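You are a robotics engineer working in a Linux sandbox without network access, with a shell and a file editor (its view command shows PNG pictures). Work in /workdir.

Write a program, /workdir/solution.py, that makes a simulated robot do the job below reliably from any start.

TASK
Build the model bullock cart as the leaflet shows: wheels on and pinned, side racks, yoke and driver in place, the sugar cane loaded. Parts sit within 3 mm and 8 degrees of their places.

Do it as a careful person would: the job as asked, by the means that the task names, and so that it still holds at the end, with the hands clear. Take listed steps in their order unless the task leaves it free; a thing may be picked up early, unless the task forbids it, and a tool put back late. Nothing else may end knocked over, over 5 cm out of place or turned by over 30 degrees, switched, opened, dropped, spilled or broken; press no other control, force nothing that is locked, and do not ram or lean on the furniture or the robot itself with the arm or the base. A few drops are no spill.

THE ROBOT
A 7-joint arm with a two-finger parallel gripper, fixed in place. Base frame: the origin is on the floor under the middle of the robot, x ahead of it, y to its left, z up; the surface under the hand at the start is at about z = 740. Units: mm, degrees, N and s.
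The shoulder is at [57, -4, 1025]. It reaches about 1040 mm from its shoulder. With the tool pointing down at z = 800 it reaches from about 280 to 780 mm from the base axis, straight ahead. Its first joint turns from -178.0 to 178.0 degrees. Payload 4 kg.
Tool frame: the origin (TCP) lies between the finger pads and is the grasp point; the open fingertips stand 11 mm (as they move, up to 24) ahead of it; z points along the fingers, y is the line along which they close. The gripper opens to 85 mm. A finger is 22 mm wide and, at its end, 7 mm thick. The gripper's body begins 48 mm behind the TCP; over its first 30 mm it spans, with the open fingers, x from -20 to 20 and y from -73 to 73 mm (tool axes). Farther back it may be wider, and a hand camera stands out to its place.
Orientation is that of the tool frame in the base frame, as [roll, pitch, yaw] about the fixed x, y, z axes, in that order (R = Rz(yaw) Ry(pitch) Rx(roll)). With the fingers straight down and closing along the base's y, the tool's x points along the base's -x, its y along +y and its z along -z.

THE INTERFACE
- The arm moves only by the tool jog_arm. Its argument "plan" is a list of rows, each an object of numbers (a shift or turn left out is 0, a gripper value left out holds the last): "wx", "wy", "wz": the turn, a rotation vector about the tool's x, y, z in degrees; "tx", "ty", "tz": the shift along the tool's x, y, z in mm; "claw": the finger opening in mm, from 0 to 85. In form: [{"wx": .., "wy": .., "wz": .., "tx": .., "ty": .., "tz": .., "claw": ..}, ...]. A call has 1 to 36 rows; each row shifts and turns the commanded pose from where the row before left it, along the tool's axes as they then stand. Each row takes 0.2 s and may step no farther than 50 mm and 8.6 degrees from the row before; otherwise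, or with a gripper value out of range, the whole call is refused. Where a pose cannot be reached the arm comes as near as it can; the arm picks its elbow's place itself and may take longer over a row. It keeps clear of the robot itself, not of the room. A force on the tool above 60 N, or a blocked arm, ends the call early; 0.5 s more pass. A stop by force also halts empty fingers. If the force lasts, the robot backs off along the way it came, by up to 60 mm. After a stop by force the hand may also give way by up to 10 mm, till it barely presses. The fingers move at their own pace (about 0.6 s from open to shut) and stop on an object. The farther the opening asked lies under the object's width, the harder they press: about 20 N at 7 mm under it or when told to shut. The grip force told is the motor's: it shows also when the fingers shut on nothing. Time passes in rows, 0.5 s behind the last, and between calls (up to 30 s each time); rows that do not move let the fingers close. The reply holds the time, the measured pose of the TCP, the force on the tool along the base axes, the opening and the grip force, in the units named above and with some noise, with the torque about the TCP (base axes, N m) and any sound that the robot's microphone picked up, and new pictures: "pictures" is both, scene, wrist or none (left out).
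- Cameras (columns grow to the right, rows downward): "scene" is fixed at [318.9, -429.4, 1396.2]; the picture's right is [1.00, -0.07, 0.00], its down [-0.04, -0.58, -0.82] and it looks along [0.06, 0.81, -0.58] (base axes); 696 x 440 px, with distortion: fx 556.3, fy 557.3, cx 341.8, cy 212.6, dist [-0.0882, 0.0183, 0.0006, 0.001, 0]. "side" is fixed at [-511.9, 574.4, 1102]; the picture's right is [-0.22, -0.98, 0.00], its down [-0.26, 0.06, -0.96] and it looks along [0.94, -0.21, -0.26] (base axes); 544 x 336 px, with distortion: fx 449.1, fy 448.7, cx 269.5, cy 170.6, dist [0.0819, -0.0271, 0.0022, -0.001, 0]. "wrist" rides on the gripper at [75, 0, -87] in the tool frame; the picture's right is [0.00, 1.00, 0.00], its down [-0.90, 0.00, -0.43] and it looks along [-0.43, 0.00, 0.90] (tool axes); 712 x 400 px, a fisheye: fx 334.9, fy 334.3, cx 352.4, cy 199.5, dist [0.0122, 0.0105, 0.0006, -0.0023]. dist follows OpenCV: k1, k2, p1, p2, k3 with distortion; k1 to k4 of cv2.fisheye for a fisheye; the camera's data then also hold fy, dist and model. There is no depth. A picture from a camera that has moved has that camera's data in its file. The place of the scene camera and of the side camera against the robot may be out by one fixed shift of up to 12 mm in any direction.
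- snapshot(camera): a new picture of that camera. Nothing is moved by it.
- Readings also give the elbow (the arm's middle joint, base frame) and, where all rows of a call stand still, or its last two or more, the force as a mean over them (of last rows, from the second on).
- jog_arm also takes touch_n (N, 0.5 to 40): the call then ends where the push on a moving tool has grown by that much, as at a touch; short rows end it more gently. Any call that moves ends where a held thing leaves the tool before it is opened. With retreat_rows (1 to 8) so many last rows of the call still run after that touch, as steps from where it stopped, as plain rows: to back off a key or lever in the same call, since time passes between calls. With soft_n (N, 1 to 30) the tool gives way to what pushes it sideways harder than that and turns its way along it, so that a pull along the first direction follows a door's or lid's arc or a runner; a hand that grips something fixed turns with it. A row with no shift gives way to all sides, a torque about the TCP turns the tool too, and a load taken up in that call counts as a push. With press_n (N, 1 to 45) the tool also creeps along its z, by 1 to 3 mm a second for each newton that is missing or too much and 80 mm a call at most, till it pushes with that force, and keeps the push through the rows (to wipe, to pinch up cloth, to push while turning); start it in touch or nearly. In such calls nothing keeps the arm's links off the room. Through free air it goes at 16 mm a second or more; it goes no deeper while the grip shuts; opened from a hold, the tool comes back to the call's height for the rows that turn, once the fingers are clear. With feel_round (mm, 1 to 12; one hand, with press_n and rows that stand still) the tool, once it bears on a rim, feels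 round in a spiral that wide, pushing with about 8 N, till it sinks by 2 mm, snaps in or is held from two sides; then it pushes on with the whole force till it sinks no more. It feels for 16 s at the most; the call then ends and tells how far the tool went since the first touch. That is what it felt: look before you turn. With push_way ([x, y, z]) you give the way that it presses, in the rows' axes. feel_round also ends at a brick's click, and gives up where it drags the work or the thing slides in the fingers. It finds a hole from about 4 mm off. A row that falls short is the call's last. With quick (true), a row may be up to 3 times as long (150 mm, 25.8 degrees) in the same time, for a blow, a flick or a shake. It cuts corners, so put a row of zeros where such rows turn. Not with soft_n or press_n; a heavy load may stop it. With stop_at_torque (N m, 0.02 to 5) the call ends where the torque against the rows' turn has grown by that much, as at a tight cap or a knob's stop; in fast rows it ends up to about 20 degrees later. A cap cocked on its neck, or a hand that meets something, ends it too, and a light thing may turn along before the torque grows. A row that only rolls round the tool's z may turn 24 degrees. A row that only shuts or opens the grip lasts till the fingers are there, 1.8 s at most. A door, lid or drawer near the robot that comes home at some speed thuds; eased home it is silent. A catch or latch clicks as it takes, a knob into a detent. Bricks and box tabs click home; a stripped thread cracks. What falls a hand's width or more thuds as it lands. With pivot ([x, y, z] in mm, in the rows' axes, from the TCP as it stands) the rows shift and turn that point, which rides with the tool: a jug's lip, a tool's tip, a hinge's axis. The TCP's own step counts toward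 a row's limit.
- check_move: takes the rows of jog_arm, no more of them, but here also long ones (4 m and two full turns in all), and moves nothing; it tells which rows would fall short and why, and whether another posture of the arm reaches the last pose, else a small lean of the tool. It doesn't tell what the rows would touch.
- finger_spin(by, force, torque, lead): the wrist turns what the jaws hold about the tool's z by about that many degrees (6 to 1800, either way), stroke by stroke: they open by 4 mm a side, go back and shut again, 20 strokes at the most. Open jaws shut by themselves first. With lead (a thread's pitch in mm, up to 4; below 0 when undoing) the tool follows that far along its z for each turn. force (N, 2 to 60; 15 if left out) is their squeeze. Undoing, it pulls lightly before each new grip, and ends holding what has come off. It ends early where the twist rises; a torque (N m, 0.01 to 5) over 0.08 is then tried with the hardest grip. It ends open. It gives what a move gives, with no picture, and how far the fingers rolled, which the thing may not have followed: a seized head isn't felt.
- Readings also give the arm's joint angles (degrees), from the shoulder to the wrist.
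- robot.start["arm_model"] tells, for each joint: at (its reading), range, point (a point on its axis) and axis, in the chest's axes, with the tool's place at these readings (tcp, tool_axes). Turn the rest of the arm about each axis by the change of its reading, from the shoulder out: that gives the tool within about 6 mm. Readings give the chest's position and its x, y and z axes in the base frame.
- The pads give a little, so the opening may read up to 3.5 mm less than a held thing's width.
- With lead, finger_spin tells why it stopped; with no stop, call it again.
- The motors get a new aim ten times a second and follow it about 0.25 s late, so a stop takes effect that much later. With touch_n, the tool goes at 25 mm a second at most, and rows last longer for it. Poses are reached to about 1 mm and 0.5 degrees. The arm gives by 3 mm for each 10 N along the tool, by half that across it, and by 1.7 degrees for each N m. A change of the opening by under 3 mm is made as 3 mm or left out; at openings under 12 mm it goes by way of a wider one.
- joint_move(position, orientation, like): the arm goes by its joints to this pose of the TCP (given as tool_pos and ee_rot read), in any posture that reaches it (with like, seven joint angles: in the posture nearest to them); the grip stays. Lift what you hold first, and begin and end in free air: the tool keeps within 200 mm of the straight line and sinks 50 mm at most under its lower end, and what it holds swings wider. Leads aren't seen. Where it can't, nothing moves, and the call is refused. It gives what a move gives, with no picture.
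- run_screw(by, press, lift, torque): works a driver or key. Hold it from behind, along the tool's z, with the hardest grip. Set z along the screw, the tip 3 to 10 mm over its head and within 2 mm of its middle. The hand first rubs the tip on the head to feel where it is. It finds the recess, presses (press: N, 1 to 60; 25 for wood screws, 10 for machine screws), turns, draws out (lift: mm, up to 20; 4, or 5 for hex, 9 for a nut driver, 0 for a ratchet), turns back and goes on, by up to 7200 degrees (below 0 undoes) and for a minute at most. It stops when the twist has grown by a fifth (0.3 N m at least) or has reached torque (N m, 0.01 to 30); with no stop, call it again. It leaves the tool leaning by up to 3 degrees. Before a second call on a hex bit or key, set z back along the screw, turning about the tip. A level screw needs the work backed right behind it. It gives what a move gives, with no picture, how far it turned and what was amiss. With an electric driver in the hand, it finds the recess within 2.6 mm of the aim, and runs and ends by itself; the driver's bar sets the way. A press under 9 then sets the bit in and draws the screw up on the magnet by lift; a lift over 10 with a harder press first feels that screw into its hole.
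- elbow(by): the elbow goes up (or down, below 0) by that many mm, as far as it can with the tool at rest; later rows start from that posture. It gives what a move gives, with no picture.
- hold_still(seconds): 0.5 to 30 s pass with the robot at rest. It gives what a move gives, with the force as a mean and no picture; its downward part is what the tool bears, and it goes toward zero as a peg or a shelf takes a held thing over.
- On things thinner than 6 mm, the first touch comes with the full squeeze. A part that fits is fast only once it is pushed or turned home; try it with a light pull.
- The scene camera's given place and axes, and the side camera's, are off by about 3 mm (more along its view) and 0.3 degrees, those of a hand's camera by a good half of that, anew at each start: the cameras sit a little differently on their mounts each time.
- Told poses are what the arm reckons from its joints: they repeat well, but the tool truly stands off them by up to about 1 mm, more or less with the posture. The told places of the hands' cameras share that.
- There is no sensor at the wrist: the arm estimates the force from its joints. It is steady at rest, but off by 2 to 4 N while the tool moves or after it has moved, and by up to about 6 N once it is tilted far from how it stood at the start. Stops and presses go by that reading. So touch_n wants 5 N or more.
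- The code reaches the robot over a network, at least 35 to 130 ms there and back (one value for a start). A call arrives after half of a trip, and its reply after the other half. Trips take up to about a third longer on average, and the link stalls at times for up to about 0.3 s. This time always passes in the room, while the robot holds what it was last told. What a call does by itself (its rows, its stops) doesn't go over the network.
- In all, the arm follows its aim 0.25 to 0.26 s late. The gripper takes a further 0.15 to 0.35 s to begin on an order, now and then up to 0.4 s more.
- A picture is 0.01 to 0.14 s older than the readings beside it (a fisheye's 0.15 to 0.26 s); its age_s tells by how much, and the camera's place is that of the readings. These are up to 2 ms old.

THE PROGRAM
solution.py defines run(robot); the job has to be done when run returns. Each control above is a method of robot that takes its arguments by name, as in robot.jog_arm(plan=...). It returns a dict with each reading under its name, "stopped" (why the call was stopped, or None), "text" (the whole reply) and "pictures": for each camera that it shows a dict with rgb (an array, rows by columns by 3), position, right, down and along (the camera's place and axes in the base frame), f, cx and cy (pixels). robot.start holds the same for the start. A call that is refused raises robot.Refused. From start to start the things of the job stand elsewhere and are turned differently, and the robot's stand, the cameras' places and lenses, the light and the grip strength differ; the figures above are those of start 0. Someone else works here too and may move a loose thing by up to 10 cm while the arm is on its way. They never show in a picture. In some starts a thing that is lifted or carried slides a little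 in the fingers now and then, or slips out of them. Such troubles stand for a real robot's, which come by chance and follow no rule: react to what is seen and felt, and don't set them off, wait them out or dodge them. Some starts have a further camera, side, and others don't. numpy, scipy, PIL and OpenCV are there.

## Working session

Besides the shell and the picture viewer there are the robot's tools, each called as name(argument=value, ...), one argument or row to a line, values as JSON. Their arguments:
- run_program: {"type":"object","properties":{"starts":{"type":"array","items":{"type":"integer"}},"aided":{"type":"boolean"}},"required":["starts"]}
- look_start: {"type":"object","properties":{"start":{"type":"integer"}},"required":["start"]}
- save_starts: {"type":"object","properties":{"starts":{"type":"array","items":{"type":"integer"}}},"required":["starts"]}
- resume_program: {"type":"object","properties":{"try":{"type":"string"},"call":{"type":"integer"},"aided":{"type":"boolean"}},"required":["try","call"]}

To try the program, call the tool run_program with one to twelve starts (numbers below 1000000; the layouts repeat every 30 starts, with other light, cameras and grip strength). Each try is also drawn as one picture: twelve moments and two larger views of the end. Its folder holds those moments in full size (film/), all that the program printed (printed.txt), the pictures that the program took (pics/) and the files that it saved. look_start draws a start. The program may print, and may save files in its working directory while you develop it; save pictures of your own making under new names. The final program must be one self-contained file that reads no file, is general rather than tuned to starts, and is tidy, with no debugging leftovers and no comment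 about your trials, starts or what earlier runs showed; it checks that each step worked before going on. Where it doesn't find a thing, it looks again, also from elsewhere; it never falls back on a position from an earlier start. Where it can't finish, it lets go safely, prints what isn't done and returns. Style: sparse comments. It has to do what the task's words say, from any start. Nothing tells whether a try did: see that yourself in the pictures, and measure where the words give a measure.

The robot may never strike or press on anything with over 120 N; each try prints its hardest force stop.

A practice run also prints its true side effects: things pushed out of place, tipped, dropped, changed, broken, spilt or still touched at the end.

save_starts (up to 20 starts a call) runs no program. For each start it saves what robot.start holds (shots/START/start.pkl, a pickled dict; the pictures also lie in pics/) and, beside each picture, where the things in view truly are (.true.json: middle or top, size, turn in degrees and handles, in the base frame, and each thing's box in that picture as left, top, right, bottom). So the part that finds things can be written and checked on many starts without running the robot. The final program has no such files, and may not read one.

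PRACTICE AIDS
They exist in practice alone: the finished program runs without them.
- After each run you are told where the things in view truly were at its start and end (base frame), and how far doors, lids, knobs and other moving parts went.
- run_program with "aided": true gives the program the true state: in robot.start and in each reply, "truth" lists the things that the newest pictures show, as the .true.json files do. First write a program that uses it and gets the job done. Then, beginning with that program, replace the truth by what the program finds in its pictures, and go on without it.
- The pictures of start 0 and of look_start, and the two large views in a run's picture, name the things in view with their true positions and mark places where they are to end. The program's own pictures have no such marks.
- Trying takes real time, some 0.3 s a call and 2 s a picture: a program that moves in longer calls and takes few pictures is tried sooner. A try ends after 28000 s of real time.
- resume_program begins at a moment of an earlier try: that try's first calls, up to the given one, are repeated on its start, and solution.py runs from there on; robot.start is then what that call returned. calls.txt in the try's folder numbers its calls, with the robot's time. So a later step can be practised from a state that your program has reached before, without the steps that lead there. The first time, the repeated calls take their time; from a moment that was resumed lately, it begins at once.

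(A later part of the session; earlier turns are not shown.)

run_program(
  starts=[300,301,303,304,305,306,307,308,309,310,311,312],
)

```text
start 300: the program ran to its end; ended at 681 s after 369 calls; force stops 0; side effects: none; picture: runs/019_start300/film.png
truly, at the start (base frame, mm): model cart with bullocks middle [358.0, 360.0, 786.0], turned -48.0 degrees; cart wheel middle [24.0, 479.0, 782.0], turned 14.0 degrees; brass linch pin middle [71.0, 559.0, 760.0], turned -45.0 degrees; cart wheel middle [230.0, 577.0, 788.0], turned -45.0 degrees; brass linch pin middle [426.0, 596.0, 754.0], turned -54.0 degrees; side rack middle [556.0, 264.0, 773.0], turned -38.0 degrees; side rack middle [603.0, 227.0, 773.0], turned -38.0 degrees; yoke middle [511.0, 127.0, 774.0], turned -38.0 degrees; driver doll middle [427.0, 92.0, 770.0], turned 80.0 degrees; sugar cane bundle middle [666.0, 170.0, 780.0], turned -38.0 degrees; wheel board middle [152.0, 583.0, 750.0], turned -45.0 degrees
truly, at the end (base frame, mm): model cart with bullocks middle [358.0, 360.0, 786.0], turned -48.0 degrees; cart wheel middle [460.0, 381.0, 795.0], turned -48.0 degrees; brass linch pin middle [375.0, 474.0, 802.0], turned 149.0 degrees; cart wheel middle [388.0, 461.0, 795.0], turned -48.0 degrees; brass linch pin middle [474.0, 365.0, 802.0], turned 98.0 degrees; side rack middle [406.0, 441.0, 831.0], turned -48.0 degrees; side rack middle [443.0, 399.0, 831.0], turned -48.0 degrees; yoke middle [278.0, 288.0, 820.0], turned -48.0 degrees; driver doll middle [370.0, 371.0, 838.0], turned -48.0 degrees; sugar cane bundle middle [432.0, 426.0, 833.0], turned -48.0 degrees; wheel board middle [152.0, 583.0, 750.0], turned -45.0 degrees
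The cart is built.

start 301: the program ran to its end; ended at 1310 s after 735 calls; force stops 0; side effects: none; picture: runs/019_start301/film.png
truly, at the start (base frame, mm): model cart with bullocks middle [411.0, 376.0, 786.0], turned -48.0 degrees; cart wheel middle [230.0, 647.0, 788.0], turned -45.0 degrees; brass linch pin middle [141.0, 559.0, 760.0], turned -45.0 degrees; cart wheel middle [325.0, 491.0, 782.0], turned 139.0 degrees; brass linch pin middle [225.0, 372.0, 754.0], turned -24.0 degrees; side rack middle [631.0, 256.0, 773.0], turned -46.0 degrees; side rack middle [673.0, 213.0, 773.0], turned -46.0 degrees; yoke middle [569.0, 127.0, 774.0], turned -46.0 degrees; driver doll middle [536.0, 322.0, 770.0], turned -146.0 degrees; sugar cane bundle middle [728.0, 148.0, 780.0], turned -46.0 degrees; load board middle [647.0, 153.0, 754.0], turned -46.0 degrees
truly, at the end (base frame, mm): model cart with bullocks middle [413.0, 375.0, 786.0], turned -48.0 degrees; cart wheel middle [515.0, 395.0, 795.0], turned -48.0 degrees; brass linch pin middle [528.0, 380.0, 802.0], turned -93.0 degrees; cart wheel middle [445.0, 475.0, 795.0], turned 132.0 degrees; brass linch pin middle [431.0, 491.0, 802.0], turned -34.0 degrees; side rack middle [498.0, 414.0, 831.0], turned -49.0 degrees; side rack middle [461.0, 455.0, 831.0], turned -48.0 degrees; yoke middle [332.0, 303.0, 820.0], turned 132.0 degrees; driver doll middle [425.0, 386.0, 838.0], turned -50.0 degrees; sugar cane bundle middle [487.0, 440.0, 833.0], turned 132.0 degrees
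Trying again: the driver slipped out of the fingers
Trying again: the wheel slipped out of the fingers
Trying again: the rack doesn't go in
Trying again: the driver slipped out of the fingers
Trying again: the cane slipped out of the fingers
The cart is built.

start 303: the program ran to its end; ended at 799 s after 439 calls; force stops 0; side effects: none; picture: runs/019_start303/film.png
truly, at the start (base frame, mm): model cart with bullocks middle [552.0, 321.0, 786.0], turned -29.0 degrees; cart wheel middle [336.0, 612.0, 788.0], turned -45.0 degrees; brass linch pin middle [247.0, 523.0, 760.0], turned -45.0 degrees; cart wheel middle [350.0, 362.0, 782.0], turned 142.0 degrees; brass linch pin middle [252.0, 380.0, 754.0], turned -2.0 degrees; side rack middle [738.0, 237.0, 773.0], turned -40.0 degrees; side rack middle [784.0, 199.0, 773.0], turned -40.0 degrees; yoke middle [690.0, 101.0, 774.0], turned -40.0 degrees; driver doll middle [560.0, 76.0, 770.0], turned 89.0 degrees; sugar cane bundle middle [846.0, 140.0, 780.0], turned -40.0 degrees; wheel board middle [329.0, 548.0, 750.0], turned -45.0 degrees; load board middle [765.0, 137.0, 754.0], turned -40.0 degrees
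truly, at the end (base frame, mm): model cart with bullocks middle [552.0, 321.0, 786.0], turned -29.0 degrees; cart wheel middle [548.0, 427.0, 795.0], turned -29.0 degrees; brass linch pin middle [659.0, 364.0, 802.0], turned 116.0 degrees; cart wheel middle [643.0, 374.0, 795.0], turned 151.0 degrees; brass linch pin middle [531.0, 435.0, 802.0], turned 106.0 degrees; side rack middle [620.0, 387.0, 831.0], turned -29.0 degrees; side rack middle [571.0, 414.0, 831.0], turned -29.0 degrees; yoke middle [500.0, 227.0, 820.0], turned -29.0 degrees; driver doll middle [560.0, 336.0, 838.0], turned -30.0 degrees; sugar cane bundle middle [599.0, 406.0, 833.0], turned -29.0 degrees
Trying again: the yoke slipped out of the fingers
The cart is built.

start 304: the program ran to its end; ended at 836 s after 439 calls; force stops 0; side effects: none; picture: runs/019_start304/film.png
truly, at the start (base frame, mm): model cart with bullocks middle [466.0, 413.0, 786.0], turned -45.0 degrees; cart wheel middle [412.0, 648.0, 782.0], turned -126.0 degrees; brass linch pin middle [180.0, 569.0, 760.0], turned -53.0 degrees; cart wheel middle [340.0, 563.0, 788.0], turned -53.0 degrees; brass linch pin middle [151.0, 450.0, 746.0], turned 127.0 degrees; side rack middle [658.0, 305.0, 773.0], turned -57.0 degrees; side rack middle [691.0, 255.0, 773.0], turned -57.0 degrees; yoke middle [573.0, 189.0, 774.0], turned -57.0 degrees; driver doll middle [800.0, 424.0, 751.0], turned -4.0 degrees; sugar cane bundle middle [734.0, 182.0, 780.0], turned -57.0 degrees; load board middle [655.0, 201.0, 754.0], turned -57.0 degrees
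truly, at the end (base frame, mm): model cart with bullocks middle [466.0, 415.0, 786.0], turned -45.0 degrees; cart wheel middle [568.0, 440.0, 795.0], turned -45.0 degrees; brass linch pin middle [582.0, 425.0, 802.0], turned -154.0 degrees; cart wheel middle [492.0, 517.0, 795.0], turned -45.0 degrees; brass linch pin middle [479.0, 531.0, 802.0], turned -134.0 degrees; side rack middle [550.0, 458.0, 831.0], turned -45.0 degrees; side rack middle [511.0, 498.0, 831.0], turned -45.0 degrees; yoke middle [389.0, 339.0, 820.0], turned -45.0 degrees; driver doll middle [477.0, 427.0, 838.0], turned -47.0 degrees; sugar cane bundle middle [535.0, 486.0, 833.0], turned -46.0 degrees; wheel board middle [264.0, 581.0, 750.0], turned -53.0 degrees
The cart is built.

start 305: the program ran to its end; ended at 769 s after 414 calls; force stops 0; side effects: none; picture: runs/019_start305/film.png
truly, at the start (base frame, mm): model cart with bullocks middle [526.0, 304.0, 786.0], turned -41.0 degrees; cart wheel middle [295.0, 593.0, 788.0], turned -40.0 degrees; brass linch pin middle [214.0, 497.0, 760.0], turned -40.0 degrees; cart wheel middle [315.0, 296.0, 782.0], turned 124.0 degrees; brass linch pin middle [455.0, 115.0, 754.0], turned 63.0 degrees; side rack middle [695.0, 239.0, 773.0], turned -43.0 degrees; side rack middle [738.0, 198.0, 773.0], turned -43.0 degrees; yoke middle [639.0, 107.0, 774.0], turned -43.0 degrees; driver doll middle [654.0, -18.0, 770.0], turned -54.0 degrees; sugar cane bundle middle [797.0, 137.0, 780.0], turned -43.0 degrees; wheel board middle [293.0, 528.0, 750.0], turned -40.0 degrees
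truly, at the end (base frame, mm): model cart with bullocks middle [526.0, 304.0, 786.0], turned -41.0 degrees; cart wheel middle [545.0, 407.0, 795.0], turned -41.0 degrees; brass linch pin middle [641.0, 323.0, 802.0], turned 32.0 degrees; cart wheel middle [626.0, 336.0, 795.0], turned 139.0 degrees; brass linch pin middle [530.0, 421.0, 802.0], turned 157.0 degrees; side rack middle [607.0, 354.0, 831.0], turned -41.0 degrees; side rack middle [564.0, 391.0, 831.0], turned -41.0 degrees; yoke middle [455.0, 224.0, 820.0], turned -41.0 degrees; driver doll middle [537.0, 317.0, 838.0], turned -42.0 degrees; sugar cane bundle middle [591.0, 379.0, 833.0], turned -41.0 degrees
The cart is built.

start 306: the program ran to its end; ended at 803 s after 409 calls; force stops 0; side effects: none; picture: runs/019_start306/film.png
truly, at the start (base frame, mm): model cart with bullocks middle [449.0, 411.0, 786.0], turned -52.0 degrees; cart wheel middle [258.0, 689.0, 788.0], turned -42.0 degrees; brass linch pin middle [174.0, 596.0, 760.0], turned -42.0 degrees; cart wheel middle [432.0, 585.0, 782.0], turned 136.0 degrees; brass linch pin middle [85.0, 548.0, 746.0], turned 136.0 degrees; side rack middle [646.0, 290.0, 773.0], turned -30.0 degrees; side rack middle [698.0, 260.0, 773.0], turned -30.0 degrees; yoke middle [622.0, 148.0, 774.0], turned -30.0 degrees; driver doll middle [509.0, 92.0, 751.0], turned 151.0 degrees; sugar cane bundle middle [769.0, 213.0, 780.0], turned -30.0 degrees; load board middle [690.0, 195.0, 754.0], turned -30.0 degrees
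truly, at the end (base frame, mm): model cart with bullocks middle [449.0, 411.0, 786.0], turned -52.0 degrees; cart wheel middle [487.0, 508.0, 795.0], turned -52.0 degrees; brass linch pin middle [566.0, 408.0, 802.0], turned 56.0 degrees; cart wheel middle [552.0, 424.0, 795.0], turned 128.0 degrees; brass linch pin middle [475.0, 525.0, 802.0], turned -178.0 degrees; side rack middle [503.0, 489.0, 831.0], turned -52.0 degrees; side rack middle [537.0, 444.0, 831.0], turned -52.0 degrees; yoke middle [364.0, 345.0, 820.0], turned 128.0 degrees; driver doll middle [460.0, 420.0, 838.0], turned -52.0 degrees; sugar cane bundle middle [526.0, 471.0, 833.0], turned -52.0 degrees
Trying again: no grip suits the cane
The cart is built.

start 307: the program ran to its end; ended at 872 s after 442 calls; force stops 0; side effects: none; picture: runs/019_start307/film.png
truly, at the start (base frame, mm): model cart with bullocks middle [441.0, 428.0, 786.0], turned -45.0 degrees; cart wheel middle [197.0, 865.0, 782.0], turned 106.0 degrees; brass linch pin middle [141.0, 629.0, 760.0], turned -45.0 degrees; cart wheel middle [226.0, 466.0, 782.0], turned 150.0 degrees; brass linch pin middle [326.0, 556.0, 754.0], turned -78.0 degrees; side rack middle [602.0, 353.0, 773.0], turned -34.0 degrees; side rack middle [652.0, 319.0, 773.0], turned -34.0 degrees; yoke middle [568.0, 213.0, 774.0], turned -34.0 degrees; driver doll middle [704.0, 109.0, 770.0], turned 89.0 degrees; sugar cane bundle middle [719.0, 268.0, 780.0], turned -34.0 degrees
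truly, at the end (base frame, mm): model cart with bullocks middle [442.0, 428.0, 786.0], turned -45.0 degrees; cart wheel middle [544.0, 454.0, 795.0], turned -45.0 degrees; brass linch pin middle [453.0, 544.0, 802.0], turned -120.0 degrees; cart wheel middle [467.0, 529.0, 795.0], turned 135.0 degrees; brass linch pin middle [558.0, 440.0, 802.0], turned 30.0 degrees; side rack middle [524.0, 472.0, 831.0], turned -45.0 degrees; side rack middle [486.0, 512.0, 831.0], turned -45.0 degrees; yoke middle [366.0, 351.0, 820.0], turned -45.0 degrees; driver doll middle [453.0, 439.0, 838.0], turned -45.0 degrees; sugar cane bundle middle [510.0, 498.0, 833.0], turned -45.0 degrees; load board middle [639.0, 256.0, 754.0], turned -34.0 degrees
Trying again: the pin slipped out of the fingers
The cart is built.

start 308: the program ran to its end; ended at 748 s after 390 calls; force stops 0; side effects: none; picture: runs/019_start308/film.png
truly, at the start (base frame, mm): model cart with bullocks middle [398.0, 408.0, 786.0], turned -39.0 degrees; cart wheel middle [195.0, 683.0, 788.0], turned -45.0 degrees; brass linch pin middle [106.0, 594.0, 760.0], turned -45.0 degrees; cart wheel middle [79.0, 474.0, 782.0], turned -103.0 degrees; brass linch pin middle [261.0, 474.0, 754.0], turned 98.0 degrees; side rack middle [552.0, 310.0, 773.0], turned -28.0 degrees; side rack middle [605.0, 282.0, 773.0], turned -28.0 degrees; yoke middle [533.0, 167.0, 774.0], turned -28.0 degrees; driver doll middle [835.0, 250.0, 752.0], turned -31.0 degrees; sugar cane bundle middle [678.0, 238.0, 780.0], turned -28.0 degrees; wheel board middle [187.0, 619.0, 750.0], turned -45.0 degrees
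truly, at the end (base frame, mm): model cart with bullocks middle [396.0, 408.0, 786.0], turned -39.0 degrees; cart wheel middle [494.0, 445.0, 795.0], turned -39.0 degrees; brass linch pin middle [395.0, 525.0, 802.0], turned 136.0 degrees; cart wheel middle [410.0, 512.0, 795.0], turned -39.0 degrees; brass linch pin middle [510.0, 432.0, 802.0], turned -90.0 degrees; side rack middle [431.0, 496.0, 831.0], turned -39.0 degrees; side rack middle [474.0, 461.0, 831.0], turned -39.0 degrees; yoke middle [329.0, 325.0, 820.0], turned -38.0 degrees; driver doll middle [405.0, 421.0, 838.0], turned -39.0 degrees; sugar cane bundle middle [456.0, 485.0, 833.0], turned 141.0 degrees; load board middle [599.0, 217.0, 754.0], turned -28.0 degrees
The cart is built.

start 309: the program ran to its end; ended at 737 s after 415 calls; force stops 0; side effects: none; picture: runs/019_start309/film.png
truly, at the start (base frame, mm): model cart with bullocks middle [362.0, 391.0, 786.0], turned -45.0 degrees; cart wheel middle [71.0, 825.0, 782.0], turned 156.0 degrees; brass linch pin middle [73.0, 535.0, 760.0], turned -47.0 degrees; cart wheel middle [233.0, 547.0, 788.0], turned -47.0 degrees; brass linch pin middle [182.0, 303.0, 754.0], turned -98.0 degrees; side rack middle [537.0, 283.0, 773.0], turned -45.0 degrees; side rack middle [580.0, 240.0, 773.0], turned -45.0 degrees; yoke middle [477.0, 152.0, 774.0], turned -45.0 degrees; driver doll middle [678.0, 97.0, 770.0], turned -100.0 degrees; sugar cane bundle middle [636.0, 177.0, 780.0], turned -45.0 degrees; load board middle [555.0, 180.0, 754.0], turned -45.0 degrees; bullock cart leaflet middle [607.0, 604.0, 873.0], turned -47.0 degrees
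truly, at the end (base frame, mm): model cart with bullocks middle [350.0, 395.0, 786.0], turned -43.0 degrees; cart wheel middle [452.0, 423.0, 795.0], turned 137.0 degrees; brass linch pin middle [466.0, 410.0, 802.0], turned 66.0 degrees; cart wheel middle [373.0, 497.0, 795.0], turned -43.0 degrees; brass linch pin middle [358.0, 512.0, 802.0], turned 175.0 degrees; side rack middle [391.0, 480.0, 831.0], turned -43.0 degrees; side rack middle [432.0, 442.0, 831.0], turned -43.0 degrees; yoke middle [277.0, 316.0, 820.0], turned -43.0 degrees; driver doll middle [361.0, 407.0, 838.0], turned -42.0 degrees; sugar cane bundle middle [417.0, 467.0, 833.0], turned -43.0 degrees; wheel board middle [155.0, 557.0, 750.0], turned -47.0 degrees; load board middle [555.0, 180.0, 754.0], turned -45.0 degrees
Trying again: the wheel doesn't go onto the axle
The cart is built.

start 310: the program ran to its end; ended at 790 s after 414 calls; force stops 0; side effects: none; picture: runs/019_start310/film.png
truly, at the start (base frame, mm): model cart with bullocks middle [325.0, 424.0, 786.0], turned -45.0 degrees; cart wheel middle [120.0, 684.0, 788.0], turned -41.0 degrees; brass linch pin middle [37.0, 589.0, 760.0], turned -41.0 degrees; cart wheel middle [162.0, 346.0, 755.0], turned 45.0 degrees; brass linch pin middle [353.0, 294.0, 754.0], turned 59.0 degrees; side rack middle [486.0, 319.0, 773.0], turned -34.0 degrees; side rack middle [536.0, 286.0, 773.0], turned -34.0 degrees; yoke middle [453.0, 179.0, 774.0], turned -34.0 degrees; driver doll middle [336.0, 170.0, 770.0], turned -86.0 degrees; sugar cane bundle middle [604.0, 235.0, 780.0], turned -34.0 degrees; load board middle [524.0, 222.0, 754.0], turned -34.0 degrees; bullock cart leaflet middle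 [543.0, 592.0, 873.0], turned -44.0 degrees
truly, at the end (base frame, mm): model cart with bullocks middle [325.0, 424.0, 786.0], turned -45.0 degrees; cart wheel middle [350.0, 527.0, 795.0], turned -45.0 degrees; brass linch pin middle [442.0, 437.0, 802.0], turned -122.0 degrees; cart wheel middle [428.0, 449.0, 795.0], turned 135.0 degrees; brass linch pin middle [336.0, 540.0, 802.0], turned -95.0 degrees; side rack middle [409.0, 469.0, 831.0], turned -45.0 degrees; side rack middle [369.0, 507.0, 831.0], turned -45.0 degrees; yoke middle [249.0, 348.0, 820.0], turned 135.0 degrees; driver doll middle [337.0, 437.0, 838.0], turned -46.0 degrees; sugar cane bundle middle [395.0, 493.0, 833.0], turned -45.0 degrees; load board middle [524.0, 222.0, 754.0], turned -34.0 degrees; bullock cart leaflet middle [543.0, 592.0, 873.0], turned -44.0 degrees
The cart is built.

start 311: the program ran to its end; ended at 729 s after 392 calls; force stops 0; side effects: none; picture: runs/019_start311/film.png
truly, at the start (base frame, mm): model cart with bullocks middle [393.0, 400.0, 786.0], turned -42.0 degrees; cart wheel middle [317.0, 525.0, 782.0], turned 101.0 degrees; brass linch pin middle [106.0, 594.0, 760.0], turned -45.0 degrees; cart wheel middle [80.0, 497.0, 782.0], turned 22.0 degrees; brass linch pin middle [176.0, 395.0, 754.0], turned 85.0 degrees; side rack middle [600.0, 339.0, 773.0], turned -45.0 degrees; side rack middle [642.0, 297.0, 773.0], turned -45.0 degrees; yoke middle [539.0, 209.0, 774.0], turned -45.0 degrees; driver doll middle [501.0, 92.0, 751.0], turned -36.0 degrees; sugar cane bundle middle [698.0, 233.0, 780.0], turned -45.0 degrees; load board middle [617.0, 237.0, 754.0], turned -45.0 degrees
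truly, at the end (base frame, mm): model cart with bullocks middle [392.0, 400.0, 786.0], turned -41.0 degrees; cart wheel middle [493.0, 432.0, 795.0], turned 139.0 degrees; brass linch pin middle [507.0, 420.0, 802.0], turned 61.0 degrees; cart wheel middle [412.0, 503.0, 795.0], turned -41.0 degrees; brass linch pin middle [396.0, 516.0, 802.0], turned 156.0 degrees; side rack middle [473.0, 449.0, 831.0], turned -42.0 degrees; side rack middle [431.0, 487.0, 831.0], turned -41.0 degrees; yoke middle [321.0, 320.0, 820.0], turned 138.0 degrees; driver doll middle [402.0, 412.0, 838.0], turned -41.0 degrees; sugar cane bundle middle [456.0, 474.0, 833.0], turned 138.0 degrees; load board middle [617.0, 237.0, 754.0], turned -45.0 degrees
Trying again: the cane isn't between the fingers
The cart is built.

start 312: the program ran to its end; ended at 1116 s after 548 calls; force stops 0; side effects: none; picture: runs/019_start312/film.png
truly, at the start (base frame, mm): model cart with bullocks middle [469.0, 429.0, 786.0], turned -41.0 degrees; cart wheel middle [231.0, 670.0, 788.0], turned -38.0 degrees; brass linch pin middle [154.0, 571.0, 760.0], turned -38.0 degrees; cart wheel middle [399.0, 862.0, 782.0], turned -141.0 degrees; brass linch pin middle [451.0, 661.0, 754.0], turned -102.0 degrees; side rack middle [648.0, 316.0, 773.0], turned -47.0 degrees; side rack middle [688.0, 272.0, 773.0], turned -47.0 degrees; yoke middle [582.0, 188.0, 774.0], turned -47.0 degrees; driver doll middle [518.0, 291.0, 770.0], turned -100.0 degrees; sugar cane bundle middle [742.0, 206.0, 780.0], turned -47.0 degrees; wheel board middle [231.0, 605.0, 750.0], turned -38.0 degrees; load board middle [661.0, 213.0, 754.0], turned -47.0 degrees
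truly, at the end (base frame, mm): model cart with bullocks middle [470.0, 430.0, 786.0], turned -41.0 degrees; cart wheel middle [570.0, 462.0, 795.0], turned -41.0 degrees; brass linch pin middle [473.0, 546.0, 802.0], turned 100.0 degrees; cart wheel middle [489.0, 533.0, 795.0], turned -41.0 degrees; brass linch pin middle [585.0, 448.0, 802.0], turned 18.0 degrees; side rack middle [508.0, 516.0, 831.0], turned -42.0 degrees; side rack middle [551.0, 479.0, 831.0], turned -42.0 degrees; yoke middle [398.0, 349.0, 820.0], turned 139.0 degrees; driver doll middle [480.0, 442.0, 838.0], turned -42.0 degrees; sugar cane bundle middle [534.0, 503.0, 833.0], turned -41.0 degrees
Trying again: the rack slipped out of the fingers
Trying again: the fingers didn't close on the rack
The cart is built.
```

```bash
cd /workdir; ls; ls runs | tail -30; cmp solution.py /tmp/final_019.py && echo same; wc -l solution.py; cat dev/check.py | head -80
```

```text
build.py
dev
pics
runs
shots
solution.py
src
start0
tab.py
016_start138
017_start152
017_start155
017_start160
017_start166
017_start169
017_start172
018_start212
018_start220
018_start226
018_start229
018_start232
018_start233
018_start234
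018_start235
018_start236
018_start238
018_start239
019_start300
019_start301
019_start303
019_start304
019_start305
019_start306
019_start307
019_start308
019_start309
019_start310
019_start311
019_start312
same
1948 solution.py
import sys,re,pickle,glob,numpy as np
T={'cart wheel':[(-54.3,0,56),(54.3,0,56)],'brass linch pin':[(-74.3,0,62),(74.3,0,62)],'side rack':[(-28,0,91),(28,0,91)],'yoke':[(0,-198.4,80.2)],'driver doll':[(0,-74.1,97.5)],'sugar cane bundle':[(0,7.5,93)]}
def check(name,things):
    c=[t for t in things if t['name'].startswith('model')][0]; a=np.radians(c['yaw']); R=np.array([[np.cos(a),-np.sin(a),0],[np.sin(a),np.cos(a),0],[0,0,1]])
    P={k:[(np.array(t['centre'])-c['centre'])@R+(1,-89.7,46) for t in things if t['name']==k] for k in T}
    F=[(p,min(T[k],key=lambda q:np.linalg.norm(p-q))) for k in ('side rack','yoke','driver doll','brass linch pin') for p in P[k]]
    F=[(p,np.array(q)) for p,q in F if np.linalg.norm(p-q)<5]+[(np.array([1,-89.7,46]),np.array([0.3,-89.7,46]))]
    A=np.vstack([[[1,0,-p[1]],[0,1,p[0]]] for p,q in F]+[[[0,0,120]]]); x=np.linalg.lstsq(A,np.r_[np.concatenate([(q-p)[:2] for p,q in F]),0],rcond=None)[0]
    P={k:[p+(x[0]-x[2]*p[1],x[1]+x[2]*p[0],0) for p in v] for k,v in P.items()}
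    out=[];worst=0;wa=0
    for k in T:
        for p,t in zip(P[k],[t for t in things if t['name']==k]):
            e=min((p-q for q in T[k]),key=np.linalg.norm); worst=max(worst,np.linalg.norm(e))
            d=(t['yaw']-c['yaw']); d=(d+180)%360-180 if k=='driver doll' else (d+90)%180-90
            if k=='brass linch pin': d=t.get('tilt',0)
            wa=max(wa,abs(d)); out.append('%s %.1f/%d'%(k.split()[-1][:3] if 'cane' not in k else 'cane',np.linalg.norm(e),d)+(' %s'%e.round(1) if 'cane' in k else ''))
    print(name,'OK ' if worst<3 and wa<8.1 and len(out)==9 else 'BAD',len(out),'%.1f mm %d deg |'%(worst,wa),' '.join(out))
for a in sys.argv[1:]:
    if a.endswith('.txt'):
        for l in open(a):
            if l.strip():
                n,l=l.split(':',1); check(n,[dict(name=m[0].strip(),centre=eval(m[1]),yaw=float(m[2])) for m in re.findall(r'([a-z ]+) middle (\[.*?\]), turned (\S+)',l)])
    else:
        for d in sorted(glob.glob(f'/workdir/runs/{a}*')):
            L=pickle.load(open(d+'/log.pkl','rb')); th=[]
            for e in L[::-1][:8]:
                for t in e['truth']:
                    if not any(u['name']==t['name'] and np.linalg.norm(np.subtract(u['centre'],t['centre']))<20 for u in th) and sum(u['name']==t['name'] for u in th)<len(T.get(t['name'],[0])): th.append(t)
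            check(d.split('/')[-1],th)
```

```bash
cd /workdir; ls runs/019_start309 runs/019_start309/film; cat runs/019_start309/printed.txt; cat runs/019_start301/printed.txt
```

```text
runs/019_start309:
calls.txt
film
film.png
pics
printed.txt
solution.py

runs/019_start309/film:
00_0s.png
01_53s.png
02_76s.png
03_115s.png
04_150s.png
05_188s.png
06_233s.png
07_292s.png
08_363s.png
09_503s.png
10_627s.png
11_737s.png
Trying again: the wheel doesn't go onto the axle
The cart is built.
Trying again: the driver slipped out of the fingers
Trying again: the wheel slipped out of the fingers
Trying again: the rack doesn't go in
Trying again: the driver slipped out of the fingers
Trying again: the cane slipped out of the fingers
The cart is built.
```

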